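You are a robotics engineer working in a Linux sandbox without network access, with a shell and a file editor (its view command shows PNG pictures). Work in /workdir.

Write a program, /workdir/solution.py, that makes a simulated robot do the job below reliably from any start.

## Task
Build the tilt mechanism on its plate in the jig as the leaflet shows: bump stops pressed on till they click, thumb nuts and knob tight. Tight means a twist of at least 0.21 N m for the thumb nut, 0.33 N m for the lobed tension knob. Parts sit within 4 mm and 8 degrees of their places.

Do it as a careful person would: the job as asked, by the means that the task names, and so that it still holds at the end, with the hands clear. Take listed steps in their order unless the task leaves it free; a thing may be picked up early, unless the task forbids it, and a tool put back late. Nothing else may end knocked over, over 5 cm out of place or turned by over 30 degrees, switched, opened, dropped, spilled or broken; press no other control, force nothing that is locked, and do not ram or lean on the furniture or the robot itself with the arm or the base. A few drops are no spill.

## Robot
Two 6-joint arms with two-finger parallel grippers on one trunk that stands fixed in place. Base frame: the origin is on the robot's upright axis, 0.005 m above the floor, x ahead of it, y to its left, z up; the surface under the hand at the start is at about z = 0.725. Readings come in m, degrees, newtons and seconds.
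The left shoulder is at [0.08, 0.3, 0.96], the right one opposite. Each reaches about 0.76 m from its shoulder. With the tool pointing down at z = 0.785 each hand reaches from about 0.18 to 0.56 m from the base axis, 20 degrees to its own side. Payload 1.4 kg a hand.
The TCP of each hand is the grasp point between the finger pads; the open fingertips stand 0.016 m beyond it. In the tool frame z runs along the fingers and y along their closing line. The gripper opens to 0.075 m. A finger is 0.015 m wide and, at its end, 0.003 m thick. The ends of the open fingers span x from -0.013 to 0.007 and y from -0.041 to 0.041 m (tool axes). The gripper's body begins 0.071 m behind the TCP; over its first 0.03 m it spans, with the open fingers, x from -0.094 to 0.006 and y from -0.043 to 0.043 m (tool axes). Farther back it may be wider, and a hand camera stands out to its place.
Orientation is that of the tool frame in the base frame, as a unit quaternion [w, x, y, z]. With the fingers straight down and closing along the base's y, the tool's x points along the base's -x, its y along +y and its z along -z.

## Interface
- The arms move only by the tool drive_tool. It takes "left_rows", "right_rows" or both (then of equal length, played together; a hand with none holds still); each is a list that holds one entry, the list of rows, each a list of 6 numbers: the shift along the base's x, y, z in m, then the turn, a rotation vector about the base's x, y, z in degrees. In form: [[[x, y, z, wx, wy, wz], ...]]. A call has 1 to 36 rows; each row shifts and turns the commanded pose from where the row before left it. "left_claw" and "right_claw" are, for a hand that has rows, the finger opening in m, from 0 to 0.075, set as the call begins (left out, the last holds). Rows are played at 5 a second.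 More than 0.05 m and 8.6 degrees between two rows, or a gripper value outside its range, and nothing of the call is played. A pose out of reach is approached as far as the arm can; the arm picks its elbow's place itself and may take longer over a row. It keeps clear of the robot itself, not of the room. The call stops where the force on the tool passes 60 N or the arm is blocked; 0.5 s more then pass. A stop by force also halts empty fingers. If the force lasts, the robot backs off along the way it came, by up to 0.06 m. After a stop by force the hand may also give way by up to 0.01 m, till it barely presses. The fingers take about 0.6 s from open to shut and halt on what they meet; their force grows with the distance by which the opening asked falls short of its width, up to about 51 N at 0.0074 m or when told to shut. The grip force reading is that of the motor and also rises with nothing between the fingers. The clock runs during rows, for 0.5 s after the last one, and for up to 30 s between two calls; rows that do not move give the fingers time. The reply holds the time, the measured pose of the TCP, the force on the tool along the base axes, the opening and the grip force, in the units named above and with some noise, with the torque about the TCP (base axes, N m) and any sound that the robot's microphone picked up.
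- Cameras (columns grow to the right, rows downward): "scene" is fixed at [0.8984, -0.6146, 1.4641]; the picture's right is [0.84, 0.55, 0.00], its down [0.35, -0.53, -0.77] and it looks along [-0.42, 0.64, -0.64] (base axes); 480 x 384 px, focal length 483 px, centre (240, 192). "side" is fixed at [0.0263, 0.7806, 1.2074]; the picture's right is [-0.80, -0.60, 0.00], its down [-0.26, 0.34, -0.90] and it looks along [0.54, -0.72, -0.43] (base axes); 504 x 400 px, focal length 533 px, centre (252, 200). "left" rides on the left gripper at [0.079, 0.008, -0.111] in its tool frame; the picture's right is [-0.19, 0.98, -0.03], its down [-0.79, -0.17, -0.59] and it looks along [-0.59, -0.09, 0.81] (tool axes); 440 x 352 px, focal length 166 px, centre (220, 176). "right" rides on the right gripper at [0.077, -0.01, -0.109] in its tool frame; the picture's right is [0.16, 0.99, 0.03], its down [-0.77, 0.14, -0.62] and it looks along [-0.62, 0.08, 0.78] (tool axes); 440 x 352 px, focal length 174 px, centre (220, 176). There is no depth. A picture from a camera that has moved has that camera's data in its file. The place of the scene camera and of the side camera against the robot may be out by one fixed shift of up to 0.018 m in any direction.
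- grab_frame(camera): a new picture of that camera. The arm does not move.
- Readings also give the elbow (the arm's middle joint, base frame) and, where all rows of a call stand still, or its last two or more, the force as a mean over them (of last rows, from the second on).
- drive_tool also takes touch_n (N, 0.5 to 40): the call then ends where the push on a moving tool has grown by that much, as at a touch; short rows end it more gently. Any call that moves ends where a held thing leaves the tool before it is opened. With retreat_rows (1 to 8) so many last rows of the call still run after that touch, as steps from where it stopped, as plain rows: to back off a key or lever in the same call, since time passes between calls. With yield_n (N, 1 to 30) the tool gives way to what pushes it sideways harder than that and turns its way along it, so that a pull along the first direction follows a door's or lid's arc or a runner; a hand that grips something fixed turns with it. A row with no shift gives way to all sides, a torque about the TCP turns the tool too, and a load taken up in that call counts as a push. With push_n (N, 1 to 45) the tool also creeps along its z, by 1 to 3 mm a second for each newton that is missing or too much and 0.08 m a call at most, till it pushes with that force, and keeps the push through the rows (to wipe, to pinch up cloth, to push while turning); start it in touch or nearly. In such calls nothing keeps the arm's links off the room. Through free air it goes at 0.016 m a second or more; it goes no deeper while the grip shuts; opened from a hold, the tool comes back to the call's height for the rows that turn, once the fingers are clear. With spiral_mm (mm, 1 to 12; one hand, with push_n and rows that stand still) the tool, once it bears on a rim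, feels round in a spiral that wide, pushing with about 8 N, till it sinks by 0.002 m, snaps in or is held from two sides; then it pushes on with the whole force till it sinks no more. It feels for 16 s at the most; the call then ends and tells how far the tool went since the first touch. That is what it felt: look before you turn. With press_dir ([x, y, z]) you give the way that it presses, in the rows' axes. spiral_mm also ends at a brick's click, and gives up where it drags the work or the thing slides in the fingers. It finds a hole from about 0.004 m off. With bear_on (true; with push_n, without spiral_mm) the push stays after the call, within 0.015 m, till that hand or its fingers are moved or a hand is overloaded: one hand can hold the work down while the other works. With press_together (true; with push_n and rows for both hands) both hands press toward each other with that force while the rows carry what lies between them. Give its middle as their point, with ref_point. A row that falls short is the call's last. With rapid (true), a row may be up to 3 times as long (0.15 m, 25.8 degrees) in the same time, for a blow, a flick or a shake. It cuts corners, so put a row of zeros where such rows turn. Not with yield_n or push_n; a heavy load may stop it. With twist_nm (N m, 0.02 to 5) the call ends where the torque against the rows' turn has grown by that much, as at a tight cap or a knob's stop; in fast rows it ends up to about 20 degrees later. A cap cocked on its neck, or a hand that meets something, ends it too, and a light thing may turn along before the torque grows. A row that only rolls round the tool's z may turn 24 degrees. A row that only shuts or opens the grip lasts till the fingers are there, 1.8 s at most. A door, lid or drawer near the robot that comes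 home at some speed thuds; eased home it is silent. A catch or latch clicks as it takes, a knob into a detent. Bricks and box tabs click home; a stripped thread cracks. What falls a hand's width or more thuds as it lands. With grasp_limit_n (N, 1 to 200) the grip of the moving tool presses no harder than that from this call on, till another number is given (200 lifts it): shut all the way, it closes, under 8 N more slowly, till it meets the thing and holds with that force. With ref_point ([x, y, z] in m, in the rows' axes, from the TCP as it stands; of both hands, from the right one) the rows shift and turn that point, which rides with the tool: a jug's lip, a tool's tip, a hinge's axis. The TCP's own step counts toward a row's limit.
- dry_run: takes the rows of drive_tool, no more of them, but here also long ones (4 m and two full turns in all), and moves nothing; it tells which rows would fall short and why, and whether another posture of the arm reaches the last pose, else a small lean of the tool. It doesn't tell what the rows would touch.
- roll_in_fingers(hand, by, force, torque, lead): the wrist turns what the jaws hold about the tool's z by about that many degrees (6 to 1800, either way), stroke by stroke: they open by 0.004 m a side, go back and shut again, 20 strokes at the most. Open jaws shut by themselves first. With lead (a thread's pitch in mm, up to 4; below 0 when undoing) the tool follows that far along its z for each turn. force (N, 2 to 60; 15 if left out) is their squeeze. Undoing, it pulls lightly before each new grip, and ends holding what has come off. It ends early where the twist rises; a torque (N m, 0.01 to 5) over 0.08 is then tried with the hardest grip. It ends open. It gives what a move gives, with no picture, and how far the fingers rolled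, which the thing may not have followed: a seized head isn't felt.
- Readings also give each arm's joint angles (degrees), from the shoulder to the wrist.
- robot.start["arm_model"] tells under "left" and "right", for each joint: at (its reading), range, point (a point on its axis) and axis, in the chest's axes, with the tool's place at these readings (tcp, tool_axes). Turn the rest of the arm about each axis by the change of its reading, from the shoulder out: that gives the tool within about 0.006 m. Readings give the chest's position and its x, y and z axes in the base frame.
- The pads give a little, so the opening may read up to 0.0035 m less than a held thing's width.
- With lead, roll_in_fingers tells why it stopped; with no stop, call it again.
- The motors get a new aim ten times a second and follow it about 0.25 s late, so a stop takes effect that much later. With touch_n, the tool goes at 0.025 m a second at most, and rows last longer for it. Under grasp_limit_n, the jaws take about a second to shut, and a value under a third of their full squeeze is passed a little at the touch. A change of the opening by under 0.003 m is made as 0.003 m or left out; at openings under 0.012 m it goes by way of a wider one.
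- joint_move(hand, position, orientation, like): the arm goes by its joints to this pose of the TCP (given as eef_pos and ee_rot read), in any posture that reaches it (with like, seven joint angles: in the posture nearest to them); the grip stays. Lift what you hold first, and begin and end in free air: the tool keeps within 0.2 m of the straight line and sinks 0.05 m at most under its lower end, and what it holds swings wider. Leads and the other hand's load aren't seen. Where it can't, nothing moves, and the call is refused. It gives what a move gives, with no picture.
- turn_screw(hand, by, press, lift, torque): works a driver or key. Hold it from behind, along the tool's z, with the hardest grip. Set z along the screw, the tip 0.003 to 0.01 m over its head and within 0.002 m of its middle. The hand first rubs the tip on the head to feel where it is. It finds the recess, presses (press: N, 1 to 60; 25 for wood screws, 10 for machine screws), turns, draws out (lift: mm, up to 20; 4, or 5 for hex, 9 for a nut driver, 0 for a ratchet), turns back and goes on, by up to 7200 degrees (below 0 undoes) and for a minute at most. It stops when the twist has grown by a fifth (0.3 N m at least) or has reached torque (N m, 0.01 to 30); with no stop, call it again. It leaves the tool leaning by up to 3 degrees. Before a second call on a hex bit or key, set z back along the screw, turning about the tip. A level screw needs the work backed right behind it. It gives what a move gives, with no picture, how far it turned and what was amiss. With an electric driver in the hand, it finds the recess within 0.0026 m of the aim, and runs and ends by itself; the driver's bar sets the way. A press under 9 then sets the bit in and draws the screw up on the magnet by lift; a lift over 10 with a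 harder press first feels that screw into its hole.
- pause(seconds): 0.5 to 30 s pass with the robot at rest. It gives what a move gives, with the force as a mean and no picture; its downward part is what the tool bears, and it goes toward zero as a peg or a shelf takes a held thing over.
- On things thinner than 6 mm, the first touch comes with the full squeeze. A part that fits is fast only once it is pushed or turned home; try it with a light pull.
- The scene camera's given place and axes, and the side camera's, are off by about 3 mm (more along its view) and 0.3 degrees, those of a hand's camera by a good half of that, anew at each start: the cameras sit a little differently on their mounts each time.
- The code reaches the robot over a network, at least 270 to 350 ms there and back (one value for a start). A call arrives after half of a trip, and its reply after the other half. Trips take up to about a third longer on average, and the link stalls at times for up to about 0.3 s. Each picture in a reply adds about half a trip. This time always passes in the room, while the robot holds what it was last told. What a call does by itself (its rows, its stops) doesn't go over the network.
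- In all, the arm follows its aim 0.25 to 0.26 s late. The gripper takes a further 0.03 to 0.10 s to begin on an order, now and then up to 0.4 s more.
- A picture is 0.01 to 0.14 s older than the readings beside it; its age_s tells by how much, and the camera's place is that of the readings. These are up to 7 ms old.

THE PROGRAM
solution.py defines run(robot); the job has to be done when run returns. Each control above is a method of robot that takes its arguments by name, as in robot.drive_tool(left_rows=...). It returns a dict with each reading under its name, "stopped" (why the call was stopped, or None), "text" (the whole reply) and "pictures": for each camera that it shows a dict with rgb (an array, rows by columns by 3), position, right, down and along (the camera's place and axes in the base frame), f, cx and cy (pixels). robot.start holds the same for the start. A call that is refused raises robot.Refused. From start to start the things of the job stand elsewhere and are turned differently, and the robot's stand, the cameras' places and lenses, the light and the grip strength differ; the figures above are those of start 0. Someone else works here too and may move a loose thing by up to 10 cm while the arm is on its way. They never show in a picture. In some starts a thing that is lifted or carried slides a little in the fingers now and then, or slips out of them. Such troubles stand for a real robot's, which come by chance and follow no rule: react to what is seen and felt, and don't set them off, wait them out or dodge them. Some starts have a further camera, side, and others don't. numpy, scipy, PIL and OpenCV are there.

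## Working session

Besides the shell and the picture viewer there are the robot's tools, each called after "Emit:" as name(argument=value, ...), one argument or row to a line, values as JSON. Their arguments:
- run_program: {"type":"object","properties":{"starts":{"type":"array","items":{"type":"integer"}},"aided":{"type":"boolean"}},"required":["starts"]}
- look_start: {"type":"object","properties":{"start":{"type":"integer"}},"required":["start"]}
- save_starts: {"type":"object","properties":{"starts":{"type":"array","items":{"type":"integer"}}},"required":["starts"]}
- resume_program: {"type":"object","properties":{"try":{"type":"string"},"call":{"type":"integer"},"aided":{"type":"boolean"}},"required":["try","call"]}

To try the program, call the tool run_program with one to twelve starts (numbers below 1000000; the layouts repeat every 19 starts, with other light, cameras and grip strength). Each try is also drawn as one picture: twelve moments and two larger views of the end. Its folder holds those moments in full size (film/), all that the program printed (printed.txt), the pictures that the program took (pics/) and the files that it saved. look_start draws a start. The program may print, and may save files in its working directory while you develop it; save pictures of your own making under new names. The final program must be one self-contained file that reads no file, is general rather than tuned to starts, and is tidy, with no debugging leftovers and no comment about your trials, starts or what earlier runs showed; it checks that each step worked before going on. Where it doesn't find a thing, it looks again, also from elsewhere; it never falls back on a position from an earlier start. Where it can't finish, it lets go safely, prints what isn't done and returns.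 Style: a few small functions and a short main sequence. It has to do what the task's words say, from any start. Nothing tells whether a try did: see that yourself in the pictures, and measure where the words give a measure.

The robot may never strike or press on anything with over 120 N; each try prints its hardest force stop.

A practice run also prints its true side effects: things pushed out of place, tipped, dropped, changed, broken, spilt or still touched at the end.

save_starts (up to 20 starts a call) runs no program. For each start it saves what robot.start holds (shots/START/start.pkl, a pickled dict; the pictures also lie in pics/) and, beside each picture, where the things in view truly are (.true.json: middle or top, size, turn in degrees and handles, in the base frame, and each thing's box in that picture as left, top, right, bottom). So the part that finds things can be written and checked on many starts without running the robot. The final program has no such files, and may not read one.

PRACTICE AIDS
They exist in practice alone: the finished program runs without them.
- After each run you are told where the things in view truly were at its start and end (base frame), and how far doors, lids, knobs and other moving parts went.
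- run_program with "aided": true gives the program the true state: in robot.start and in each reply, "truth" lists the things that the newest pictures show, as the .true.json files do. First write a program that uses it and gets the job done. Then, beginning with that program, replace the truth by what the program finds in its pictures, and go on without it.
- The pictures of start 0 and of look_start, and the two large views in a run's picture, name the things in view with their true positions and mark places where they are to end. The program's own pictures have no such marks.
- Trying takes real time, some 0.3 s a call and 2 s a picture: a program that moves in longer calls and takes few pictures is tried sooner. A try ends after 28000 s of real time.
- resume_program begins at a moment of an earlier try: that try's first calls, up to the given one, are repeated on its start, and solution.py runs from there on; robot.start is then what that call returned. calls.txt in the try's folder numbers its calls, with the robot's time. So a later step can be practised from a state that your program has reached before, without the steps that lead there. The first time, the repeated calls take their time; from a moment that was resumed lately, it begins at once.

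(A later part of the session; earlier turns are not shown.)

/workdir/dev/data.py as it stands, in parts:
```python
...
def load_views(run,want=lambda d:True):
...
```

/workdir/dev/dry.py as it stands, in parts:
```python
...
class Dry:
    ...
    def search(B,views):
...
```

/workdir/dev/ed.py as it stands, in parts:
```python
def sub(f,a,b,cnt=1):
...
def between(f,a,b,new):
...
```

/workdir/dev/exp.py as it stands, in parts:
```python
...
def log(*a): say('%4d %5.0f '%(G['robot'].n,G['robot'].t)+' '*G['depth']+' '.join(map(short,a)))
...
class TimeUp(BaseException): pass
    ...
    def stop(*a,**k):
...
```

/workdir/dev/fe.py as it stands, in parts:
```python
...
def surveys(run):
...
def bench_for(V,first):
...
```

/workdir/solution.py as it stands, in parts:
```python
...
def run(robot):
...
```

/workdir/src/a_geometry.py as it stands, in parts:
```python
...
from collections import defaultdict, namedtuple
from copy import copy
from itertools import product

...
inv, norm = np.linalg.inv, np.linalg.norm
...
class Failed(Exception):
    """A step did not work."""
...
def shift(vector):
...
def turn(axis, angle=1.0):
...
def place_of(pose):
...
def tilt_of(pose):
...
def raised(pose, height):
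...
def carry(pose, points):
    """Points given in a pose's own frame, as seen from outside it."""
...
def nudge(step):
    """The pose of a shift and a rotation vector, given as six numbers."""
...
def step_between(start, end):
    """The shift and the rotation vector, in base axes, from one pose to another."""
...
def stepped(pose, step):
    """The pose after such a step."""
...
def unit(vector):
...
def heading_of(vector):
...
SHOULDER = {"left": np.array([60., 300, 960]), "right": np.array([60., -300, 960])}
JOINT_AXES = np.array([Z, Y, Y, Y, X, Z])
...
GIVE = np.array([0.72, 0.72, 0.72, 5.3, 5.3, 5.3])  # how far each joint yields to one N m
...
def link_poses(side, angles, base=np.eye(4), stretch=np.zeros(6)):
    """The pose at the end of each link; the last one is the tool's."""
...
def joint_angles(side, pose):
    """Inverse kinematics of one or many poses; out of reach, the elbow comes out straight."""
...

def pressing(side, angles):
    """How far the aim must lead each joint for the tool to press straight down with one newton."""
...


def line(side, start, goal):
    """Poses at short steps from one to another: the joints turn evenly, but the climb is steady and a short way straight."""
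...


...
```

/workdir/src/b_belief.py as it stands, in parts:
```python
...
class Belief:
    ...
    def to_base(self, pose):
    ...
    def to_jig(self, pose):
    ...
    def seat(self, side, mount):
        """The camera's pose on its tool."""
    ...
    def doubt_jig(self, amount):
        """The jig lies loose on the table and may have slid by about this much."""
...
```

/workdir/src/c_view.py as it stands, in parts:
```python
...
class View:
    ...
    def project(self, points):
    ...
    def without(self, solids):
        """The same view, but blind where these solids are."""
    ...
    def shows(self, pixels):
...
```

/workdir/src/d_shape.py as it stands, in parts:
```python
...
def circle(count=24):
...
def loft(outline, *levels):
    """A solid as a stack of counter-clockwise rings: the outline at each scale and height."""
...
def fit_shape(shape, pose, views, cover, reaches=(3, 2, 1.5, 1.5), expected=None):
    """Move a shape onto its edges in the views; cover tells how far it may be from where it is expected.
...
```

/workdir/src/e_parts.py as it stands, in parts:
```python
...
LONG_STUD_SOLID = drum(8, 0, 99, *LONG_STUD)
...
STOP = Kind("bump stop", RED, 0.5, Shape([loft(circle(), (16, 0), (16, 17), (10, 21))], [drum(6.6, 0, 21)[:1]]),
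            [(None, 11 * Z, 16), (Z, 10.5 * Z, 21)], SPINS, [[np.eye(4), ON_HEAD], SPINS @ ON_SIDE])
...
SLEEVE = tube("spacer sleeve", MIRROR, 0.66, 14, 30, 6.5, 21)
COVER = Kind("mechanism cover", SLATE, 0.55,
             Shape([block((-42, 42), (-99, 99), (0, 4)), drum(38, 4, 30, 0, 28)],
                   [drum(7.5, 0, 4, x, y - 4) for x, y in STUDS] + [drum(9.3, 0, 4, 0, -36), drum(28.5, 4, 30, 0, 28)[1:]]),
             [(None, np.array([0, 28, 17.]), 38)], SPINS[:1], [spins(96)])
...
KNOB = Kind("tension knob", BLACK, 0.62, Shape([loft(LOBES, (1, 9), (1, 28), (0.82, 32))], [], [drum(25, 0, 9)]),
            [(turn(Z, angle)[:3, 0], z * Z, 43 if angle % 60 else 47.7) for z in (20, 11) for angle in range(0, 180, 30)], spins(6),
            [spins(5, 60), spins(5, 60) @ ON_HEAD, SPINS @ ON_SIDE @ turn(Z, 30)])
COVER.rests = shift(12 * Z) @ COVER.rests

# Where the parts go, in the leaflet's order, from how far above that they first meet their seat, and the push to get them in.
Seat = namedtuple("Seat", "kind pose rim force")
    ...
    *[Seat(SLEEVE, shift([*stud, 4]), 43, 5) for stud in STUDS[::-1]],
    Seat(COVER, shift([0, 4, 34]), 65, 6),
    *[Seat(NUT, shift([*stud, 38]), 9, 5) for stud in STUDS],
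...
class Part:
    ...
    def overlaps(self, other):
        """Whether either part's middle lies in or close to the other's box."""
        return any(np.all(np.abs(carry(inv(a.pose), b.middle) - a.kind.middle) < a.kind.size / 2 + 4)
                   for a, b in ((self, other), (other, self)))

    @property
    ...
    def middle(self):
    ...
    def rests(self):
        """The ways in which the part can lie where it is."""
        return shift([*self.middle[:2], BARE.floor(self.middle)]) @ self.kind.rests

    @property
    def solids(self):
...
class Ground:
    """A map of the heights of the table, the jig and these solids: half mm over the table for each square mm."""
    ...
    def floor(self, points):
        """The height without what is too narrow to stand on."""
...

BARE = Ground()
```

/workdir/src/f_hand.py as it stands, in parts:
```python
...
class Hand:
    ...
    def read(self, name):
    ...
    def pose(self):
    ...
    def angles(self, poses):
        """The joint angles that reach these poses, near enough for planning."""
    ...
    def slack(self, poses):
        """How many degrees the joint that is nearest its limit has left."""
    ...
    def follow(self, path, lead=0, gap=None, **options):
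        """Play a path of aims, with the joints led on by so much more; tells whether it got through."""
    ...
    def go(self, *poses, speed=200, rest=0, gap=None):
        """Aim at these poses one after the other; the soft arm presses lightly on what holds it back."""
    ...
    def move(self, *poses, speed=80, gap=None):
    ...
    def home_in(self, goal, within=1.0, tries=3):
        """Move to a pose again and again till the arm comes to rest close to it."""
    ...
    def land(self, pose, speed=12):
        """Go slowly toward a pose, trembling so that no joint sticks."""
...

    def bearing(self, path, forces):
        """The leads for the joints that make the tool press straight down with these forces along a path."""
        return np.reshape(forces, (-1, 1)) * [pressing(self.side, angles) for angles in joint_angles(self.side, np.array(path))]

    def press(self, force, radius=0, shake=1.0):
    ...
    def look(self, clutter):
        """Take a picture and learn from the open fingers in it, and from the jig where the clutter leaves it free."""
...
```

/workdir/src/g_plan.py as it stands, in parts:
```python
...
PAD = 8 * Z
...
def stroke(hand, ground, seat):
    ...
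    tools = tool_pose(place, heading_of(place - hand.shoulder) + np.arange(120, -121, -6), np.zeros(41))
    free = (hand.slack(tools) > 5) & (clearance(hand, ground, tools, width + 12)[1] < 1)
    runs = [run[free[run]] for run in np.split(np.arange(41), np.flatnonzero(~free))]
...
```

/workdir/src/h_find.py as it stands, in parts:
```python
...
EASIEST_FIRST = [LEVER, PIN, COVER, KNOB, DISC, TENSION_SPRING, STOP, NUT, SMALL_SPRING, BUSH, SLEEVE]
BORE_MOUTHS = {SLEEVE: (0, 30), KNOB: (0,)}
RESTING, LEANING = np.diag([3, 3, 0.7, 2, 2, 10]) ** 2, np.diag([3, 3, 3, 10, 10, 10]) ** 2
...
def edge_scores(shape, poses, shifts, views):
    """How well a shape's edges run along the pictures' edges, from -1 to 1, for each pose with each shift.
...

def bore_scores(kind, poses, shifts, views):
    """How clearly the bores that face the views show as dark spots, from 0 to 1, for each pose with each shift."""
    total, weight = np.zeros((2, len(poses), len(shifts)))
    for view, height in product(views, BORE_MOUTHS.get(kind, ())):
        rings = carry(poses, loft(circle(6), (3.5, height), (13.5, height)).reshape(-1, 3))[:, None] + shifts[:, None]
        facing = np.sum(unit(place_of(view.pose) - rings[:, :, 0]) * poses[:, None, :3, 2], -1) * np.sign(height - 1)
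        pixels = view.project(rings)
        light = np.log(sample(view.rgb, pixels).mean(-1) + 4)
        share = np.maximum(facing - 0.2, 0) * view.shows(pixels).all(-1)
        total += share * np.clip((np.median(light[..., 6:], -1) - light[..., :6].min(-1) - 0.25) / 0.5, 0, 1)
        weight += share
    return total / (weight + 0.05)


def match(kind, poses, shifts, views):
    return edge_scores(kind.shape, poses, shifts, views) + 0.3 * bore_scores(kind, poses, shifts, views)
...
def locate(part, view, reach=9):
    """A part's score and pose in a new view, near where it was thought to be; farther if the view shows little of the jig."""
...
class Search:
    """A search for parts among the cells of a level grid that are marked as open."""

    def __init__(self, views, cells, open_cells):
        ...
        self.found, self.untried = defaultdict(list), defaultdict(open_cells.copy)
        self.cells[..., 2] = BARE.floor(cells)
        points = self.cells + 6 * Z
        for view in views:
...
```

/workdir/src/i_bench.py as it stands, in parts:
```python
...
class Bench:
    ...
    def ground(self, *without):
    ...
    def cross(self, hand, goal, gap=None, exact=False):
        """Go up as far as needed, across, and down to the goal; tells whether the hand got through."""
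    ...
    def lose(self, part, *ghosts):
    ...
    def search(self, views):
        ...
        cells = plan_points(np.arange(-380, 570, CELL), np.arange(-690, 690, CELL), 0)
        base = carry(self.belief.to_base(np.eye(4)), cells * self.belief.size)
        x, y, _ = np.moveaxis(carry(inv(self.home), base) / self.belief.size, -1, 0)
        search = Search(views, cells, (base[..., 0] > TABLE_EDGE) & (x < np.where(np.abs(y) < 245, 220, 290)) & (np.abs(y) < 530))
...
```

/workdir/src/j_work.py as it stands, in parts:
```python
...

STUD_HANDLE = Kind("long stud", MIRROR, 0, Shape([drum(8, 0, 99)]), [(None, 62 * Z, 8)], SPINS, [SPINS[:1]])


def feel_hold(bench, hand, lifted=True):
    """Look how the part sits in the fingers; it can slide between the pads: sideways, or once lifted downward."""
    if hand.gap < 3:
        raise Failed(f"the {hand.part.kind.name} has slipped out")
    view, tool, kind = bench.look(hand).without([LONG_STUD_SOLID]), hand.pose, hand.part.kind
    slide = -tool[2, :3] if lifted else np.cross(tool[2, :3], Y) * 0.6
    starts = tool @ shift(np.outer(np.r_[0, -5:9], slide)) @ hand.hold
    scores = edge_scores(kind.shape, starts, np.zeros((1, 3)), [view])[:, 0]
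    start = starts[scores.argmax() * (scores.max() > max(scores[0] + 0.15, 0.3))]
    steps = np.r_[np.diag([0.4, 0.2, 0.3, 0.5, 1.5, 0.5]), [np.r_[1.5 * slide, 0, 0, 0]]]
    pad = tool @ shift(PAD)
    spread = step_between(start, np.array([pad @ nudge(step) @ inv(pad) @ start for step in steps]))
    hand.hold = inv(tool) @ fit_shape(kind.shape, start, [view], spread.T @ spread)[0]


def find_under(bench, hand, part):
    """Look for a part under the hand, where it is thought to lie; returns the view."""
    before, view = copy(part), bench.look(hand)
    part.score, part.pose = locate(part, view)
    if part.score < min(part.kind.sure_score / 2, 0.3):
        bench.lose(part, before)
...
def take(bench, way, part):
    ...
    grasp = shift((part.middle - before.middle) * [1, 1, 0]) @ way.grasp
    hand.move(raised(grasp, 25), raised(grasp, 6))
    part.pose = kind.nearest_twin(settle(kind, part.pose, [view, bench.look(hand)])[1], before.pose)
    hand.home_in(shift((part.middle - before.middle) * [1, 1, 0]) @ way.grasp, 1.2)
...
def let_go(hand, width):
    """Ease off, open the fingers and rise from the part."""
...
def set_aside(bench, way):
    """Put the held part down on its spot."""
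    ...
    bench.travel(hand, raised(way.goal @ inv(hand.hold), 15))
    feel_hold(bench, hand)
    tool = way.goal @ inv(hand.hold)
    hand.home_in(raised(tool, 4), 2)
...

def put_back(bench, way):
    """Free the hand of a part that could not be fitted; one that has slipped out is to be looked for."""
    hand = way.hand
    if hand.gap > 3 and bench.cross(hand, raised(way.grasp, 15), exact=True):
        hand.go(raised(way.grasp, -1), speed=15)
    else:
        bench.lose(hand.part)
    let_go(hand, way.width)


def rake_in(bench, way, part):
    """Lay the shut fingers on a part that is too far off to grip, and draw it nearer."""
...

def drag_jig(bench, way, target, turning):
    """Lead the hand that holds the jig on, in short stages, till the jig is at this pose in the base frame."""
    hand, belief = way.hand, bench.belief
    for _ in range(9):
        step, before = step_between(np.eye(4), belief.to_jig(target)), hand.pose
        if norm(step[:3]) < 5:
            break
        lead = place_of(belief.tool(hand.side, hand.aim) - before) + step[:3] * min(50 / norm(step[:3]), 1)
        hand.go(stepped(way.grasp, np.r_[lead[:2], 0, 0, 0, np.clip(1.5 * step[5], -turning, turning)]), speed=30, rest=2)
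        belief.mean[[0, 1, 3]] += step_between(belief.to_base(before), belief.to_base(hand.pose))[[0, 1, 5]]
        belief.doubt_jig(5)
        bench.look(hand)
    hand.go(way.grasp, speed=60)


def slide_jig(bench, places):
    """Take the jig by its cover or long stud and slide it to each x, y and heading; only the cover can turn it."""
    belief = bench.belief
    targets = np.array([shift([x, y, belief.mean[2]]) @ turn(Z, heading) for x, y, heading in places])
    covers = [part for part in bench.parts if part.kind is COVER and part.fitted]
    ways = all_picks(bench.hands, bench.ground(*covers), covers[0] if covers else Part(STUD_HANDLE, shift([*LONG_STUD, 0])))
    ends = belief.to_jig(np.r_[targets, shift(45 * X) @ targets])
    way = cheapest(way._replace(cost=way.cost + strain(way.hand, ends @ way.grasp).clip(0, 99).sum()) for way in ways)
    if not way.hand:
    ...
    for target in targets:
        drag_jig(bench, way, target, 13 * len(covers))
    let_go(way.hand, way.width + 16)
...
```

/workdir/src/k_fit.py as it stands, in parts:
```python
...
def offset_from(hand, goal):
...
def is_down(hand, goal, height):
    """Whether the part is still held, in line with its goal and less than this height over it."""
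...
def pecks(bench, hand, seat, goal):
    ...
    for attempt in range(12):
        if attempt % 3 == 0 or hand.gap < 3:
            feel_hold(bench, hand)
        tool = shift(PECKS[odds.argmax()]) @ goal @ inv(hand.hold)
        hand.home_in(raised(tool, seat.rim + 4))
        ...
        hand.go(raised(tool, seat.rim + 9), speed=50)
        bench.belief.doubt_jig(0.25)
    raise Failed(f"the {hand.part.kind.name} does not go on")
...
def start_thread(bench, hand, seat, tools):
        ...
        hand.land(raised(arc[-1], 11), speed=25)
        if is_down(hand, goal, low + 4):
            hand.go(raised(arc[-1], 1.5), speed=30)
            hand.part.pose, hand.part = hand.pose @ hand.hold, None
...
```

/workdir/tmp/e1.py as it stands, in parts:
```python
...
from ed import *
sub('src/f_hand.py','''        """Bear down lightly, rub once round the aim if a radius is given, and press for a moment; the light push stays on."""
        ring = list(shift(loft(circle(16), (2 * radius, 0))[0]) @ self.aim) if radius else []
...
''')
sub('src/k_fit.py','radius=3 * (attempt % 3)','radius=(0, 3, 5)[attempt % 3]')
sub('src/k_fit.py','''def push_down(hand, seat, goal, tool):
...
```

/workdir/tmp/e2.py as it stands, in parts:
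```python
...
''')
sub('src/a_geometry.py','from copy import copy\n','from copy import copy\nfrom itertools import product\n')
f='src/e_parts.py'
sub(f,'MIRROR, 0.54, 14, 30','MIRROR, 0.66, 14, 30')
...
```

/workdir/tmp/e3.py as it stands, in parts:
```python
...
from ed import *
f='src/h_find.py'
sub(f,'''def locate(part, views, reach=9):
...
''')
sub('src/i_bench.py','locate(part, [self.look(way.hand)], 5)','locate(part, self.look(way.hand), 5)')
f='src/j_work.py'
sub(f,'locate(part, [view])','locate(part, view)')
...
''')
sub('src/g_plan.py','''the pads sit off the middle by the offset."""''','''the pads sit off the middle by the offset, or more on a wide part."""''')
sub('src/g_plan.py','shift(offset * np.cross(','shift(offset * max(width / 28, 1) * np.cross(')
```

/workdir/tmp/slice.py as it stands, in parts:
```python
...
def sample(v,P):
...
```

```bash
cd /workdir; cat > tmp/sg.py <<'E'
import glob,re
for d in sorted(glob.glob('runs/01[69]_*')):
    L=open(d+'/log.txt').read().split('\n');on=False
    for i,l in enumerate(L):
        if '> take' in l and ' stop[' in l and re.search(r'->\[ *-?30. +-32. +4',l): on=True;out=[d[5:],l.split()[0],re.search(r'hd\S+',l).group(0)];g=None
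        elif on and ('> let_go' in l or 'FAILED' in l): 
            on=False
            if not(d.endswith('52') and int(out[1])>270): print(' '.join(out))
        elif on:
            m=re.search(r'gap ([\d.]+)',l)
            if m: g=m.group(1)
            if 'hold moved' in l and len(out)<7: v=re.search(r'\[(.*)\]',l).group(1).split();out.append('g%s:(%s,%s)'%(g,v[0],v[4]))
            if 'press6' in l: out.append('p')
E
python3 tmp/sg.py | cut -c1-110; sed -n 1,200p dev/exp.py
```

```text
016_start19 323 hd-72 g10.9:(-0.6,-0.4) g14.6:(0.2,0.5) p
016_start19 355 hd-24 g10.9:(0.5,-0.8) g14.6:(0.4,1.5) p
016_start19 403 hd-240 g14.8:(0.9,-0.1) g14.8:(-0.1,0.1) p
016_start19 451 hd-144 g14.6:(0.2,0.4) g14.6:(0.4,1.3) p
016_start22 270 hd-132 g12.4:(-0.7,-1.) g12.4:(-0.,-0.) p
016_start22 292 hd-36 g12.8:(-0.6,-0.4) g14.6:(0.1,0.4) p
016_start23 224 hd-96 g12.3:(0.7,0.) g14.9:(0.5,1.9) p
016_start23 278 hd0
016_start23 281 hd-36
016_start23 283 hd48 g14.9:(-0.6,-0.3) g14.9:(-0.1,-0.2) p
016_start23 308 hd-264 g12.6:(-0.3,-0.1) g14.9:(0.1,0.3) p
016_start23 356 hd-228 g14.9:(0.2,-0.7) g14.9:(0.,0.5) p
016_start25 199 hd-24 g9.6:(0.2,0.1) g9.6:(2.2,-0.2) p p p p
016_start25 250 hd72 g9.6:(-0.2,-0.2) g14.7:(0.,0.6) p
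016_start26 274 hd-192 g12.8:(0.4,-1.2) g14.6:(0.2,0.4) p
016_start26 298 hd-24 g13.0:(-0.1,0.1) g14.7:(-0.,0.6) p
016_start27 235 hd84 g10.6:(-0.5,-0.1) g14.7:(0.,0.2) p
016_start27 259 hd-24 g10.6:(-0.8,-0.6) g14.7:(0.1,0.5) p p
016_start29 297 hd-48 g13.4:(-0.3,0.2) g13.4:(0.,0.) p
016_start29 322 hd24 g13.4:(-0.,0.4) g14.9:(0.1,0.8) p
016_start30 214 hd24 g11.9:(-0.6,-0.5) g11.9:(0.2,-0.1) p
016_start30 237 hd-120 g12.1:(0.1,0.3) g14.7:(0.,0.2) p
016_start32 308 hd-216 g10.9:(-0.6,-0.1) g14.9:(0.,0.) p
016_start32 331 hd-84 g10.9:(-0.4,-1.1) g14.6:(0.4,1.8) p p
016_start37 226 hd60 g11.3:(-0.4,-0.3) g11.3:(0.,-0.) p
016_start37 257 hd-108 g11.3:(-0.6,-0.4) g14.7:(0.1,0.5) p
019_start20 220 hd72 g12.1:(0.5,0.1) g15.0:(0.,0.) p
019_start20 242 hd72 g12.1:(0.2,-0.) g15.0:(0.3,0.8) p
019_start21 216 hd24 g9.6:(-0.3,-0.4) g9.6:(0.,0.1) p
019_start21 237 hd-120 g9.6:(-0.1,-0.3) g15.0:(0.3,1.) p
019_start23 223 hd-72 g12.6:(-0.,0.2) g14.9:(0.1,0.4) p
019_start23 244 hd60 g12.6:(0.1,-0.1) g14.9:(0.3,1.2) p
019_start24 199 hd-192 g12.7:(0.1,0.5) g14.8:(-0.,-0.1) p
019_start24 222 hd0 g12.7:(-2.,0.) g14.8:(-0.,0.3) p
019_start28 245 hd24 g10.5:(-1.,-0.7) g10.5:(0.,-0.) p p p p p p p p p p p p
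019_start28 342 hd-96 g10.6:(-1.5,0.2) g10.6:(0.1,0.2) p p p
019_start28 377 hd24 g10.6:(-0.5,0.2) g14.7:(0.1,0.5) p
019_start32 301 hd-216 g11.0:(-0.5,0.) g14.9:(0.,0.) p
019_start32 323 hd-24 g11.0:(-0.4,-1.1) g14.9:(0.3,1.1) p
019_start52 257 hd24 g11.4:(-0.,-0.7) g14.8:(0.1,0.) p
019_start53 179 hd-252 g9.3:(-0.2,-0.1) g9.3:(-0.,-0.) p
019_start53 202 hd-108 g9.3:(-0.,-0.) g14.4:(0.2,1.) p
019_start54 277 hd-24 g10.5:(-0.2,-0.3) g14.7:(0.3,0.9) p
019_start54 298 hd24 g10.5:(-0.3,-0.3) g14.7:(0.4,1.7) p
"dev only: tracing, checkpoints"
import os;os.environ['OMP_NUM_THREADS']=os.environ['OPENBLAS_NUM_THREADS']='1'
import sys,glob,time,copyreg,functools,traceback,resource;sys.path[:0]=['/workdir/src','/workdir/dev']
import importlib
MODS=[importlib.import_module(os.path.basename(f)[:-3]) for f in sorted(glob.glob('/workdir/src/*.py'))]
globals().update({k:v for k,v in vars(MODS[-1]).items() if not k.startswith('__')})
from harness import *
cv2.setNumThreads(1)
BYNAME={k.name:k for k in vars(MODS[-1]).values() if isinstance(k,Kind)}
def kind_named(n): return BYNAME[n]
copyreg.pickle(Kind,lambda k:(kind_named,(k.name,)))
G=dict(robot=None,bench=None,depth=0,stack=[])
def short(x):
    if isinstance(x,Part): return '%s%s t%.0f h%.0f s%.2f'%(x.kind.name.split()[-1],x.middle.round(1),tilt_of(x.pose),heading_of(x.pose[:3,2 if 20<tilt_of(x.pose)<160 else 0]),x.score)
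    if isinstance(x,Way): return 'Way(none)' if not x.hand else 'Way(%s c%.1f w%.0f at%s lean%.0f hd%.0f%s)'%(x.hand.side,x.cost,x.width or 0,place_of(x.grasp).round(),lean_of(x.grasp)*-np.sign(x.grasp[2,0]+1e-9),heading_of(x.grasp[:3,1])-90,'' if x.goal is None else ' ->%s t%.0f'%(place_of(x.goal).round(),tilt_of(x.goal)))
    if isinstance(x,Seat): return 'Seat(%s %s)'%(x.kind.name,place_of(x.pose))
    if isinstance(x,Kind): return x.name
    if isinstance(x,Hand): return x.side
    if isinstance(x,np.ndarray): return '%s t%.1f'%(place_of(x).round(1),tilt_of(x)) if x.shape==(4,4) else str(x.round(2)) if x.size<8 else ''
    if isinstance(x,(float,np.floating)): return '%.2f'%x
    if isinstance(x,(tuple,list)): return '('+' '.join(map(short,x))+')' if len(x)<5 else ''
    return '' if isinstance(x,(Bench,View,Ground,Search)) else str(x)
def log(*a): say('%4d %5.0f '%(G['robot'].n,G['robot'].t)+' '*G['depth']+' '.join(map(short,a)))
def wrap(f,name,entry=True):
    @functools.wraps(f)
    def g(*a,**k):
        if entry: log('>',name,*a)
        G['depth']+=1;G['stack'].append(name)
        try: r=f(*a,**k)
        except Failed as e: log('! FAILED',name,e);raise
        finally: G['depth']-=1;G['stack'].pop()
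        if r is not None and not isinstance(r,View): log('<',name,r)
        return r
    return g
def patch(name,g):
    for m in MODS:
        if name in vars(m): setattr(m,name,g)
    globals()[name]=g
for n,f in list(vars(MODS[-1]).items()):
    if callable(f) and getattr(f,'__module__','')[:2] in('j_','k_','l_') and not isinstance(f,type) and type(f).__name__=='function' and n not in('centred','in_lane','offset_from','run','pecks','is_down','arc_path','neighbours','feel_hold','find_under','press_till_click'): patch(n,wrap(f,n))
for n in('plan','locate','feel_hold','find_under'): patch(n,wrap(globals()[n],n,False))
Bench.confirms=wrap(Bench.confirms,'confirms')
_feel=feel_hold
def feel_hold(B,h,*a,**k):
    b=h.hold;_feel(B,h,*a,**k);log('hold moved',step_between(b,h.hold).round(1))
patch('feel_hold',feel_hold)
_fit=fit
def fit(B,seat):
    _fit(B,seat);s,p=settle(seat.kind,seat.pose,[G['view']],LEANING);log('FITTED',seat,'seen',s,step_between(seat.pose,p).round(1))
    checkpoint(B,'s%d'%[x is seat for x in SEATS].index(True))
patch('fit',fit)
_look=Hand.look
def look(h,*a,**k):
    v=G['view']=_look(h,*a,**k);B=G['bench']
    pickle.dump(dict(n=h.robot.n,side=h.side,pose=v.pose,tool=h.pose,gap=h.gap,agree=v.agree,jig=h.belief.mean[:5].copy(),tag='/'.join(G['stack']),miss=v.miss,t=h.robot.t,
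                     truth=h.robot.last.get('truth'),pic=dict(f=v.focal,cx=v.centre[0]+.5,cy=v.centre[1]+.5,rgb=cv2.imencode('.png',v.pixels)[1]),part=h.part and h.part.kind.name,hold=h.hold,parts=[(p.kind.name,p.pose,p.fitted) for p in B.parts] if B else []),open('views.pkl','ab'))
    if 'survey' not in G['stack']: log('look',v.agree,v.miss)
    return v
Hand.look=look
_follow=Hand.follow
def follow(h,path,lead=0,gap=None,**k):
    goal=h.belief.tool(h.side,path[-1]);who=sys._getframe(1)
    name=who.f_code.co_name+('%g/%g'%(who.f_locals['force'],who.f_locals['radius']) if who.f_code.co_name=='press' else '')
    try: return _follow(h,path,lead,gap,**k)
    finally:
        if 'survey' not in G['stack'] or h.reply['stopped']:
            log(h.side[0],name,'%dr'%len(path),place_of(h.pose).round(1),'err',step_between(goal,h.pose).round(1),'F',h.read('force').round(),'gap %.1f'%h.gap,
                *(['Tz %.2f'%h.read('ft_torque')[2]] if {'tighten','start_thread'}&set(G['stack']) else []),
                *(['part',h.pose@h.hold] if h.part else []),k or '',(h.reply['stopped'] or '')[:150],*[l for l in h.reply['text'].split('\n') if not l.startswith(('left','right','stops so','t:','chest','truth','stopped'))])
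Hand.follow=follow
_survey=wrap(Bench.survey,'survey')
def survey(B,*a):
    _survey(B,*a);log('jig',B.belief.mean[:5])
    for p in B.parts:
        if not p.fitted: log('  found',p)
Bench.survey=survey
def which(): return int(os.getcwd().split('start')[-1])
def checkpoint(B,tag,**more):
    r=G['robot']
    for h in B.hands: h.robot=B.robot=None;h.outlines={}
    pickle.dump((B,r.n,more),open('ck_%s.pkl'%tag,'wb'))
    for h in B.hands: h.robot=B.robot=r
    log('== checkpoint',tag,'cpu %.0f rss %d'%(time.process_time(),resource.getrusage(resource.RUSAGE_SELF).ru_maxrss/1000))
def begin(robot,ck=None):
    n=0
    if ck: B,n,more=pickle.load(open('/workdir/runs/'+ck+'.pkl','rb'))
    G['robot']=r=Logged(robot,n)
    if ck:
        for h in B.hands: h.robot=B.robot=r
    else: B=Bench(r)
    G['bench']=B
    return B
class TimeUp(BaseException): pass
def limit(seconds):
    t0=os.path.getmtime('calls.pkl');f=Hand.follow
    def stop(*a,**k):
        if os.path.getmtime('calls.pkl')-t0>seconds: raise TimeUp()
        return take_(*a,**k)
    take_=Hand.take;Hand.take=stop
```

```bash
cd /workdir
cat > tmp/e.py <<'E'
import sys;sys.path.insert(0,'/workdir/dev')
from ed import *
between('src/a_geometry.py','def pressing(','def line(','''def pressing(side, angles, direction=-Z):
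    """How far the aim must lead each joint for the tool to press in this direction with one newton."""
    poses = link_poses(side, angles)
    arms = place_of(poses[-1]) - np.r_[[SHOULDER[side]], place_of(poses[:-1])]
    return GIVE * np.einsum("nij,nj,ni->n", poses[:, :3, :3], JOINT_AXES, np.cross(arms, direction)) / 1000


''')
sub('src/f_hand.py','''    def bearing(self, path, forces):
        """The leads for the joints that make the tool press straight down with these forces along a path."""
        return np.reshape(forces, (-1, 1)) * [pressing(self.side, angles) for angles in joint_angles(self.side, np.array(path))]
''','''    def bearing(self, path, forces, direction=-Z):
        """The leads for the joints that make the tool press with these forces along a path."""
        return np.reshape(forces, (-1, 1)) * [pressing(self.side, row, direction) for row in joint_angles(self.side, np.array(path))]
''')
between('src/j_work.py','def drag_jig(','def slide_jig(','''def drag_jig(bench, way, target, turning):
    """Lead the hand that holds the jig on, in short stages, till the jig is at this pose in the base frame.

    The hand pulls with the force that the jig turns out to need, and bears down so that the plate doesn't tip.
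    """
    hand, belief, pull = way.hand, bench.belief, 5
    for _ in range(14):
        step, before = step_between(np.eye(4), belief.to_jig(target)), hand.pose
        if norm(step[:3]) < 6:
            break
        ahead = unit(step[:3])
        stage = np.r_[ahead * min(norm(step[:3]), 35), 0, 0, np.clip(1.5 * step[5], -turning, turning)]
        path = hand.path([stepped(way.grasp, stage)], 30)
        path += path[-1:] * 2
        hand.follow(path, hand.bearing(path, pull, ahead - 0.3 * Z))
        pull = np.clip(pull + 0.15 * (stage[:3] - place_of(hand.pose - before)) @ ahead, 0, 25)
        belief.mean[[0, 1, 3]] += step_between(belief.to_base(before), belief.to_base(hand.pose))[[0, 1, 5]]
        belief.doubt_jig(5)
        bench.look(hand)
    hand.go(way.grasp, speed=60)


''')
sub('src/j_work.py','drag_jig(bench, way, target, 13 * len(covers))','drag_jig(bench, way, target, 13 if covers else 6)')
sub('src/j_work.py','"""Take the jig by its cover or long stud and slide it to each x, y and heading; only the cover can turn it."""','"""Take the jig by its cover or low on its long stud, and slide it to each x, y and heading."""')
sub('src/j_work.py','[(None, 62 * Z, 8)]','[(None, 32 * Z, 8)]')
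between('src/j_work.py','def feel_hold(','def find_under(','''def feel_hold(bench, hand, lifted=True):
    """Look how the part sits in the fingers: it can slide sideways or, once lifted, downward, and the cover can turn."""
    if hand.gap < 3:
        raise Failed(f"the {hand.part.kind.name} has slipped out")
    view, kind = bench.look(hand).without([LONG_STUD_SOLID]), hand.part.kind
    pad, start = hand.pose @ shift(PAD), hand.pose @ hand.hold

    def slipped(steps):
        return np.array([pad @ nudge(step) @ inv(pad) @ start for step in steps])
    slips = [np.r_[-pad[2, :3] if lifted else np.cross(pad[2, :3], Y) * 0.6, 0, 0, 0]]
    slips += [np.r_[0, 0, 0, hand.hold[:3, 2]]] * (kind is COVER)
    for slip in slips[::-1]:
        starts = slipped(np.outer(np.r_[0, -12:13] if slip[3:].any() else np.r_[0, -5:9], slip))
        scores = edge_scores(kind.shape, starts, np.zeros((1, 3)), [view])[:, 0]
        start = starts[scores.argmax() * (scores.max() > max(scores[0] + 0.15, 0.3))]
    spread = step_between(start, slipped(np.r_[np.diag([0.4, 0.2, 0.3, 0.5, 1.5, 0.5]), 1.5 * np.array(slips)]))
    hand.hold = inv(hand.pose) @ fit_shape(kind.shape, start, [view], spread.T @ spread)[0]


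''')
sub('src/j_work.py','''    hand.move(raised(grasp, 25), raised(grasp, 6))
''','''    hand.home_in(raised(grasp, 24), (gap - way.width) / 5)
    hand.land(raised(grasp, 6), speed=30)
''')
between('src/j_work.py','def put_back(','def rake_in(','''def put_back(bench, way):
    """Free the hand of a part that could not be fitted; one that has slipped out is to be looked for."""
    with suppress(Failed):
        if way.hand.gap > 3:
            set_aside(bench, way._replace(goal=way.grasp @ way.hold))
    if way.hand.part:
        bench.lose(way.hand.part)
        let_go(way.hand, way.width)


''')
sub('src/a_geometry.py','from copy import copy\n','from contextlib import suppress\nfrom copy import copy\n')
sub('src/k_fit.py','''        if attempt % 3 == 0 or hand.gap < 3:
            feel_hold(bench, hand)
''','''        feel_hold(bench, hand)
''')
sub('src/k_fit.py','bench.belief.doubt_jig(0.25)','bench.belief.doubt_jig(0.5)')
sub('src/k_fit.py','''        if is_down(hand, goal, low + 4):
''','''        if offset_from(hand, goal)[2] < min(low + 4, seat.rim + 3):
''')
sub('src/g_plan.py','free = (hand.slack(tools) > 5) & (clearance','free = (hand.slack(tools) > 5) & (hand.angles(tools)[:, 2] > 45) & (clearance')
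sub('src/h_find.py','BORE_MOUTHS = {SLEEVE: (0, 30), KNOB: (0,)}','''# The heights of the ends that have a bore (1), or have none (-1).
ENDS = {SLEEVE: {0: 1, 30: 1}, KNOB: {0: 1}, STOP: {0: 1, 21: -1}}''')
between('src/h_find.py','def bore_scores(','def match(','''def bore_scores(kind, poses, shifts, views):
    """How clearly dark spots show where bores face the views, from -1 to 1, for each pose with each shift."""
    total, weight = np.zeros((2, len(poses), len(shifts)))
    for view, (height, bored) in product(views, ENDS.get(kind, {}).items()):
        rings = carry(poses, loft(circle(6), (3.5, height), (13.5, height)).reshape(-1, 3))[:, None] + shifts[:, None]
        facing = np.sum(unit(place_of(view.pose) - rings[:, :, 0]) * poses[:, None, :3, 2], -1) * np.sign(height - 1)
        pixels = view.project(rings)
        light = np.log(sample(view.rgb, pixels).max(-1) + 4)
        share = np.maximum(facing - 0.2, 0) * view.shows(pixels).all(-1)
        total += bored * share * np.clip((np.median(light[..., 6:], -1) - light[..., :6].min(-1) - 0.25) / 0.5, 0, 1)
        weight += share
    return total / (weight + 0.05)


''')
E
python3 tmp/e.py; cat dev/ed.py; cat dev/data.py; cat dev/fe.py; cat > tmp/pc.py <<'E'
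import glob,re
R=[]
for d in sorted(glob.glob('runs/01[69]_*')):
    L=open(d+'/log.txt').read().split('\n')
    for i,l in enumerate(L):
        if '> tighten' in l:
            z=[float(re.search(r'part \[(.*?)\]',x).group(1).split()[2]) for x in L[i-3:i-1]];s=86 if 'knob' in l else 38
            R.append('%s%.0f/%.0f'%('k' if s==86 else '',z[0]-s,z[1]-s))
print(' '.join(R))
E
python3 tmp/pc.py
```

```text
def sub(f,a,b,cnt=1):
    f='/workdir/'+f;s=open(f).read();assert a in s,(f,a);open(f,'w').write(s.replace(a,b,cnt))
def between(f,a,b,new):
    f='/workdir/'+f;s=open(f).read();i=s.index(a);j=s.index(b,i) if b else len(s);open(f,'w').write(s[:i]+new+s[j:])
import os;os.environ['OMP_NUM_THREADS']=os.environ['OPENBLAS_NUM_THREADS']='1'
import sys,glob,pickle;sys.path[:0]=['/workdir/src','/workdir/dev','/workdir']
from h_find import *
from harness import load_calls
from mont import mont
import util
np.set_printoptions(precision=2,suppress=True,linewidth=200)
KINDS=EASIEST_FIRST;BYNAME={k.name:k for k in KINDS};COUNT={k:sum(s.kind is k for s in SEATS) for k in KINDS}
def load_views(run,want=lambda d:True):
    out=[];f=open(run+'/views.pkl','rb')
    while True:
        try: d=pickle.load(f)
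        except EOFError: return out
        if not want(d): continue
        p=d.pop('pic');v=View(dict(p,rgb=cv2.imdecode(p['rgb'],1)),d['pose']);v.truth=None;v.__dict__.update(d);s=d['jig'][4]
        out.append(v.without([carry(d['tool'],so/s) for so in fingers_shown(d['gap']*s)]))
def things(views):
    "distinct true things seen in these views, latest first"
    out=[]
    for v in views[::-1]:
        for t in v.truth or []:
            if not any(t['name']==o['name'] and norm(np.subtract(t['centre'],o['centre']))<.012 for o in out): out.append(t)
    return out
LEVER_MID=np.array([29,353.3,19.5])
def true_frame(T,s):
    N={t['name']:t for t in T};lv=N['height lever rod'];c=1e3*np.array(lv['centre']);yaw=(lv['yaw']+90+90)%180-90
    if 'thrust disc' in N:
        y=heading_of(c-1e3*np.array(N['thrust disc']['centre']))-heading_of(LEVER_MID-[92,-235,0])
        if abs(y-yaw)<1.2: yaw=y
    return shift(c)@turn(Z,yaw)@shift(-LEVER_MID*s)
def true_parts(views):
    T=things(views);s=views[-1].jig[4];J=true_frame(T,s)
    return [dict(t,mid=carry(inv(J),1e3*np.array(t['centre']))/s,yawj=t['yaw']-turn_of(J)[2]) for t in T]
def crop(v,p,half=30,K=4,flip=True,marks=()):
    c=v.project(np.asarray(p,float));M=np.float32([[K,0,(half-c[0])*K],[0,K,(half-c[1])*K]])
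    im=cv2.warpAffine(np.uint8(v.rgb[...,::-1]),M,(2*half*K,)*2,flags=cv2.INTER_CUBIC)
    for pts,col in marks:
        for q in (v.project(pts)-c+half)*K: cv2.circle(im,tuple((q*8).round().astype(int)),4,col,-1,cv2.LINE_AA,3)
    return im[::-1,::-1].copy() if flip else im
def label(im,t): cv2.putText(im,str(t),(2,11),0,.4,(0,0,0),3);cv2.putText(im,str(t),(2,11),0,.4,(0,255,255));return im
def balance(V):
    for side in('left','right'):
        P=plan_points(np.arange(-230,-150,10.),np.arange(-400,400,10.),TABLE).reshape(-1,3)
        w=np.median(np.concatenate([sample(v.rgb,v.project(P))[v.shows(v.project(P))&(v.depth(P)>30)] for v in V if v.side==side]),0)
        for v in V:
            if v.side==side: v.hand=type('H',(),dict(white=w))
    return V
STARTS=[0,3,4,5,7,8,9,10,13,14,16,18]
"finder evaluation on saved surveys: fe.py RUNGLOB"
import sys;sys.path.insert(0,'/workdir/dev')
from data import *
import h_find,i_bench,time
from multiprocessing import Pool
def surveys(run):
    V=load_views(run,lambda d:d['tag'].endswith('survey'));S=[]
    for v in V:
        if not S or v.n-S[-1][-1].n>6 or len(S[-1])>=2*len(i_bench.STATIONS): S.append([])
        S[-1].append(v)
    balance(S[0])
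    for v in V: v.hand=[w for w in S[0] if w.side==v.side][0].hand
    return S
def bench_for(V,first):
    B=object.__new__(i_bench.Bench);B.belief=Belief();B.parts=[];B.ghosts=[];B.belief.mean[:5]=first[-1].jig;B.home=B.belief.to_base(np.eye(4));B.belief.mean[:5]=V[-1].jig
    for n,p,f in getattr(V[-1],'parts',[]):
        if f: q=Part(BYNAME[n],p);q.fitted=True;B.parts.append(q)
    return B
def one(run):
    S=surveys(run);out=[]
    for V in S[:int(os.environ.get('N',2))]:
        B=bench_for(V,S[0]);T=true_parts(V) if V[0].truth else None;weak=[]
        def confirms(p): weak.append(p);return False
        B.confirms=confirms;t=time.process_time();B.search(V);o=[]
        for k in KINDS:
            got=[p for p in B.parts if p.kind is k and not p.fitted];tr=[x for x in T or [] if x['name']==k.name]
            ok=lambda p:'' if not T else '+' if any(norm(p.middle-x['mid'])<(14 if k in(LEVER,COVER) else 9) for x in tr) else '-' if len(tr)==COUNT[k] else '?'
            w=['%d%s%st%d'%(100*p.score,ok(p),str(p.middle[:2].round().astype(int).tolist()).replace(' ',''),tilt_of(p.pose)) for p in weak if p.kind is k]
            if B.missing(k) or '-' in map(ok,got) or os.environ.get('ALL'): o.append(k.name.split()[-1]+':'+','.join('%d%s'%(100*p.score,ok(p).strip('+')) for p in got)+('|%d:'%B.missing(k)+' '.join(w))*(B.missing(k)>0))
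            o+=['MISS %s%s t%d'%(k.name,x['mid'].round(),x['tilt']) for x in tr if not any(norm(p.middle-x['mid'])<(14 if k in(LEVER,COVER) else 9) for p in B.parts+weak if p.kind is k)]
        out.append('%s@%d %ds '%(run[5:],V[-1].n,time.process_time()-t)+'; '.join(o))
        pickle.dump([[(p.kind.name,p.pose,p.score) for p in L] for L in(B.parts,weak)],open(run+'/fe_%d.pkl'%V[-1].n,'wb'))
    return out
if __name__=='__main__':
    for out in Pool(2).imap(one,sorted(r for g in sys.argv[1:] for r in glob.glob('runs/'+g))): print('\n'.join(out))
2/3 5/5 4/4 5/5 5/5 4/5 5/6 k5/6 5/6 2/2 6/6 5/6 k8/8 4/5 3/4 4/5 6/7 k8/8 5/5 5/6 5/6 6/8 k8/10 6/7 7/8 7/7 6/6 k7/8 6/6 8/8 6/6 7/7 k7/8 4/5 5/6 4/5 5/6 k6/7 2/3 3/3 6/6 4/5 5/5 3/4 4/5 5/6 k6/7 3/4 4/4 5/5 5/6 k7/8 6/7 11/10 7/8 5/6 5/5 4/4 5/5 4/5 k8/8 5/5 5/5 5/6 6/6 k6/7 6/6 6/6 5/6 7/8 k6/6 4/4 2/2 4/4 5/6 k6/6 4/4 7/7 5/5 5/6 k6/8 4/5 4/5 5/6 5/6 k6/6
```

```bash
cd /workdir; cat > tmp/e.py <<'E'
import sys;sys.path.insert(0,'/workdir/dev')
from ed import *
sub('src/k_fit.py','min(low + 4, seat.rim + 3)','min(low + 4, seat.rim + 0.5)')
sub('src/e_parts.py','''        """Whether either part's middle lies in or close to the other's box."""
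        return any(np.all(np.abs(carry(inv(a.pose), b.middle) - a.kind.middle) < a.kind.size / 2 + 4)
                   for a, b in ((self, other), (other, self)))
''','''        """Whether either part's middle lies in or close to the other's box; the fitted cover counts as a floor."""
        return any(np.all(np.abs(carry(inv(a.pose), b.middle) - a.kind.middle) < a.kind.size / 2 + 4)
                   for a, b in ((self, other), (other, self)) if not a.covers)

    @property
    def covers(self):
        return self.fitted and self.kind is COVER
''')
sub('src/e_parts.py','''        return shift([*self.middle[:2], BARE.floor(self.middle)]) @ self.kind.rests
''','''        ground = COVERED if self.middle[2] > COVERED.floor(self.middle) else BARE
        return shift([*self.middle[:2], ground.floor(self.middle)]) @ self.kind.rests
''')
sub('src/e_parts.py','BARE = Ground()','BARE, COVERED = Ground(), Ground(Part(COVER, COVER_PLACE).solids[:1])')
sub('src/e_parts.py','Seat(COVER, shift([0, 4, 34]), 65, 6)','Seat(COVER, COVER_PLACE, 65, 6)')
sub('src/e_parts.py','COVER.rests = shift(12 * Z) @ COVER.rests\n','COVER.rests = shift(12 * Z) @ COVER.rests\nCOVER_PLACE = shift([0, 4, 34])\n')
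sub('src/h_find.py','        self.cells[..., 2] = BARE.floor(cells)\n','')
sub('src/h_find.py','"""A search for parts among the cells of a level grid that are marked as open."""','"""A search for parts among those cells of a grid on the floor that are marked as open."""')
sub('src/i_bench.py','''        base = carry(self.belief.to_base(np.eye(4)), cells * self.belief.size)
''','''        cells[..., 2] = (COVERED if any(part.covers for part in self.parts) else BARE).floor(cells)
        base = carry(self.belief.to_base(np.eye(4)), cells * self.belief.size)
''')
sub('src/j_work.py','if part.kind is COVER and part.fitted]','if part.covers]')
E
python3 tmp/e.py; cat > tmp/st.py <<'E'
import sys;sys.path.insert(0,'/workdir/dev')
from fe import *
def one(run):
    S=surveys(run);out=[run[5:]];H={v.side:v.hand for v in S[0]}
    for V in S[:2]:
        B=bench_for(V,S[0]);B.confirms=lambda p:False
        B.missing=lambda *k,B=B:(STOP in k)*(2-sum(p.kind is STOP for p in B.parts))
        B.search(V);out.append(' '.join('%s t%d h%d s%d'%(p.middle[:2].round().astype(int),tilt_of(p.pose),heading_of(p.pose[:3,2])*p.lying,100*p.score) for p in B.parts if p.kind is STOP and not p.fitted)+' |')
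    L=[l.split('stop')[1].strip() for l in open(run+'/log.txt') if 'found stop' in l][:4]
    o=[]
    for v in load_views(run,lambda d:d['tag'].endswith('find_under') and d['n']<480):
        v.hand=H[v.side]
        for n,p,f in v.parts:
            if n==STOP.name and not f and norm((place_of(p)-place_of(v.tool))[:2])<22:
                s,q=locate(Part(STOP,p),v);o.append('t%d>%d(%d) s%d'%(tilt_of(p),tilt_of(q),np.degrees(np.arccos(np.clip(p[:3,2]@q[:3,2],-1,1))),100*s))
    return ' '.join(out)+'\n   old '+' '.join(' '.join(l.split(']')[1].split()) for l in L)+'\n   '+'; '.join(o)
for o in Pool(2).imap(one,sorted(glob.glob('runs/01[69]_*'))): print(o)
E
timeout 560 python3 tmp/st.py
```

```text
016_start19 [-52 147] t89 h113 s74 [-115    4] t89 h-52 s71 | [-55 145] t88 h113 s79 [-158   -4] t88 h-83 s74 |
   old t89 h-51 s0.70 t89 h113 s0.65 t89 h-84 s0.70 t89 h114 s0.66
   t89>89(50) s14; t88>88(0) s67; t88>86(134) s43; t0>0(0) s64; t1>1(2) s72; t0>0(0) s67; t0>0(1) s56
016_start22 [-141  161] t0 h0 s78 [-99 228] t89 h-56 s74 | [-94 161] t0 h0 s75 [-102  226] t89 h-56 s75 |
   old t1 h-3 s0.78 t89 h-56 s0.73 t1 h5 s0.75 t89 h-57 s0.72
   t0>0(1) s72; t89>87(1) s71; t0>0(1) s65; t1>0(0) s63
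016_start23 [-69 145] t88 h-140 s84 [121 262] t87 h-100 s62 | [ -93 -293] t0 h0 s77 [-18 231] t0 h0 s73 |
   old t89 h-141 s0.72 t90 h86 s0.72 t1 h7 s0.77 t1 h-6 s0.74
   t88>89(0) s64; t90>89(0) s71; t89>88(1) s66; t0>1(1) s64; t1>0(0) s27; t0>1(1) s68; t1>2(1) s65; t0>0(0) s65; t0>2(1) s61
016_start25 [164 279] t89 h15 s73 [-111  161] t90 h-43 s67 | [-53 174] t0 h0 s79 [-94 343] t0 h0 s73 |
   old t91 h-44 s0.74 t90 h15 s0.72 t1 h11 s0.79 t1 h1 s0.73
   t90>86(3) s69; t89>89(0) s99; t88>89(0) s62; t0>0(0) s69; t0>0(0) s66
016_start26 [-130  182] t88 h174 s52 [143 339] t90 h169 s51 | [ -35 -367] t0 h0 s75 [-95 142] t0 h0 s71 |
   old t91 h171 s0.65 t89 h175 s0.52 t1 h-3 s0.75 t0 h1 s0.72
   t90>90(1) s58; t88>178(90) s77; t89>179(89) s76; t88>179(90) s78; t88>89(1) s59; t0>0(0) s64; t0>0(1) s64
016_start27 [-137   39] t90 h126 s67 [197 244] t90 h-50 s61 | [-94  14] t0 h0 s77 [-81 219] t1 h0 s72 |
   old t90 h126 s0.72 t90 h134 s0.54 t1 h-4 s0.78 t1 h6 s0.73
   t90>91(1) s62; t90>88(3) s60; t90>89(175) s66; t88>89(60) s66; t89>90(79) s56; t90>90(34) s62; t90>91(1) s59; t0>0(0) s63; t1>0(0) s64
016_start29 [-72 230] t89 h60 s69 [-105  144] t89 h-54 s67 | [-96 159] t0 h0 s75 [-24 165] t89 h40 s72 |
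   old t89 h-55 s0.70 t89 h60 s0.68 t0 h-6 s0.76 t89 h41 s0.70
   t89>90(0) s70; t89>88(0) s64; t89>89(29) s8; t89>90(1) s66; t90>90(0) s61; t0>0(0) s63; t0>1(0) s63
016_start30 [-60 192] t90 h-141 s72 [-134  114] t91 h147 s66 | [-97 220] t1 h0 s78 [-34 189] t0 h0 s76 |
   old t90 h-145 s0.69 t88 h-35 s0.66 t1 h9 s0.79 t1 h-9 s0.77
   t89>89(0) s67; t87>87(2) s61; t88>88(1) s62; t0>0(0) s63; t1>0(1) s68
016_start32 [ 23 171] t89 h-55 s100 [-114  191] t89 h-72 s83 | [ 23 172] t89 h-55 s106 [-114  191] t89 h-72 s78 |
   old t90 h-55 s0.77 t89 h-72 s0.72 t90 h-55 s0.78 t90 h-72 s0.70
   t89>89(0) s68; t89>89(0) s66; t90>87(2) s66; t0>0(0) s66; t0>0(0) s68
016_start37 [116 258] t88 h5 s90 [-110  193] t89 h-33 s80 | [ -95 -245] t0 h0 s79 [-98 204] t0 h0 s76 |
   old t88 h6 s0.73 t89 h-33 s0.72 t1 h-1 s0.80 t0 h3 s0.77
   t88>88(0) s90; t88>88(0) s70; t88>86(2) s67; t0>0(0) s68; t0>0(0) s64
019_start20 [138 305] t88 h-56 s88 [ 21 264] t89 h-98 s73 | [ -94 -380] t0 h0 s77 [ -81 -244] t0 h0 s74 |
   old t90 h-98 s0.69 t89 h-55 s0.68 t0 h4 s0.77 t0 h-1 s0.75
   t89>87(2) s64; t88>89(0) s68; t89>90(0) s55; t0>0(0) s62; t0>0(0) s64
019_start21 [-112  -24] t89 h-107 s78 [-48 206] t89 h-165 s68 | [-95 205] t0 h0 s80 [-96 -19] t0 h0 s78 |
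   old t90 h-108 s0.76 t89 h-166 s0.69 t0 h-11 s0.81 t0 h1 s0.79
   t89>88(1) s63; t89>88(1) s64; t0>0(0) s65; t0>0(0) s70
019_start23 [-69 145] t88 h-141 s81 [121 262] t88 h-97 s62 | [ -96 -352] t0 h0 s77 [-35 231] t0 h0 s76 |
   old t89 h-141 s0.73 t92 h83 s0.72 t1 h-5 s0.78 t1 h4 s0.76
   t88>88(0) s63; t91>90(1) s70; t90>88(1) s65; t0>1(1) s66; t0>0(0) s61
019_start24 [-104  133] t89 h-125 s86 [-95 169] t89 h170 s80 | [-95 145] t0 h0 s78 [-96 252] t1 h0 s73 |
   old t90 h171 s0.71 t89 h-126 s0.70 t1 h1 s0.78 t1 h2 s0.74
   t89>89(0) s65; t89>89(0) s65; t0>0(0) s65; t1>0(1) s62
019_start28 [ -9 209] t90 h152 s68 [ 57 296] t90 h106 s63 | [-49 216] t0 h0 s74 [-95 343] t0 h0 s67 |
   old t90 h152 s0.68 t90 h106 s0.63 t1 h-6 s0.74 t1 h-7 s0.67
   t90>88(1) s56; t90>88(2) s60; t90>90(1) s56; t0>0(1) s62; t1>1(2) s63; t0>1(2) s61
019_start31 [-92 164] t90 h-134 s71 [-24 246] t87 h-96 s65 | [-27 247] t88 h-101 s71 [-45 208] t87 h44 s68 |
   old t90 h46 s0.78 t91 h78 s0.75 t90 h79 s0.72 t88 h47 s0.68
   t89>89(14) s4; t89>90(178) s56; t88>86(2) s70
019_start32 [ 23 171] t89 h-55 s96 [-114  191] t89 h-71 s86 | [ 23 172] t89 h-55 s98 [-114  191] t89 h-71 s86 |
   old t90 h-55 s0.76 t90 h-72 s0.72 t90 h-56 s0.77 t90 h-72 s0.75
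   t89>89(2) s73; t89>88(1) s67; t89>87(1) s65; t0>0(0) s64; t0>0(0) s67
019_start52 [-136  185] t179 h0 s110 [-63 146] t89 h-16 s64 | [-95 220] t179 h0 s110 [-64 143] t89 h-19 s72 |
   old t1 h3 s0.76 t90 h161 s0.72 t1 h-2 s0.79 t91 h160 s0.71
   t0>179(179) s100; t90>89(2) s57; t0>0(0) s66; t3>179(176) s100; t1>179(178) s101; t1>179(178) s94
019_start53 [-16 190] t89 h121 s89 [-113  138] t89 h-62 s66 | [-96 -21] t0 h0 s75 [ -50 -382] t0 h0 s74 |
   old t89 h122 s0.75 t89 h-62 s0.72 t1 h1 s0.75 t1 h-3 s0.74
   t89>90(1) s58; t89>88(1) s65; t0>1(1) s62; t0>0(1) s65
019_start54 [-74 174] t89 h-118 s75 [-63 248] t89 h7 s68 | [-95 232] t0 h0 s76 [ -80 -383] t0 h0 s75 |
   old t89 h-120 s0.75 t90 h8 s0.71 t0 h-0 s0.76 t1 h-4 s0.75
   t88>88(0) s68; t89>88(1) s71; t89>88(0) s65; t0>0(0) s67; t0>0(0) s64
```

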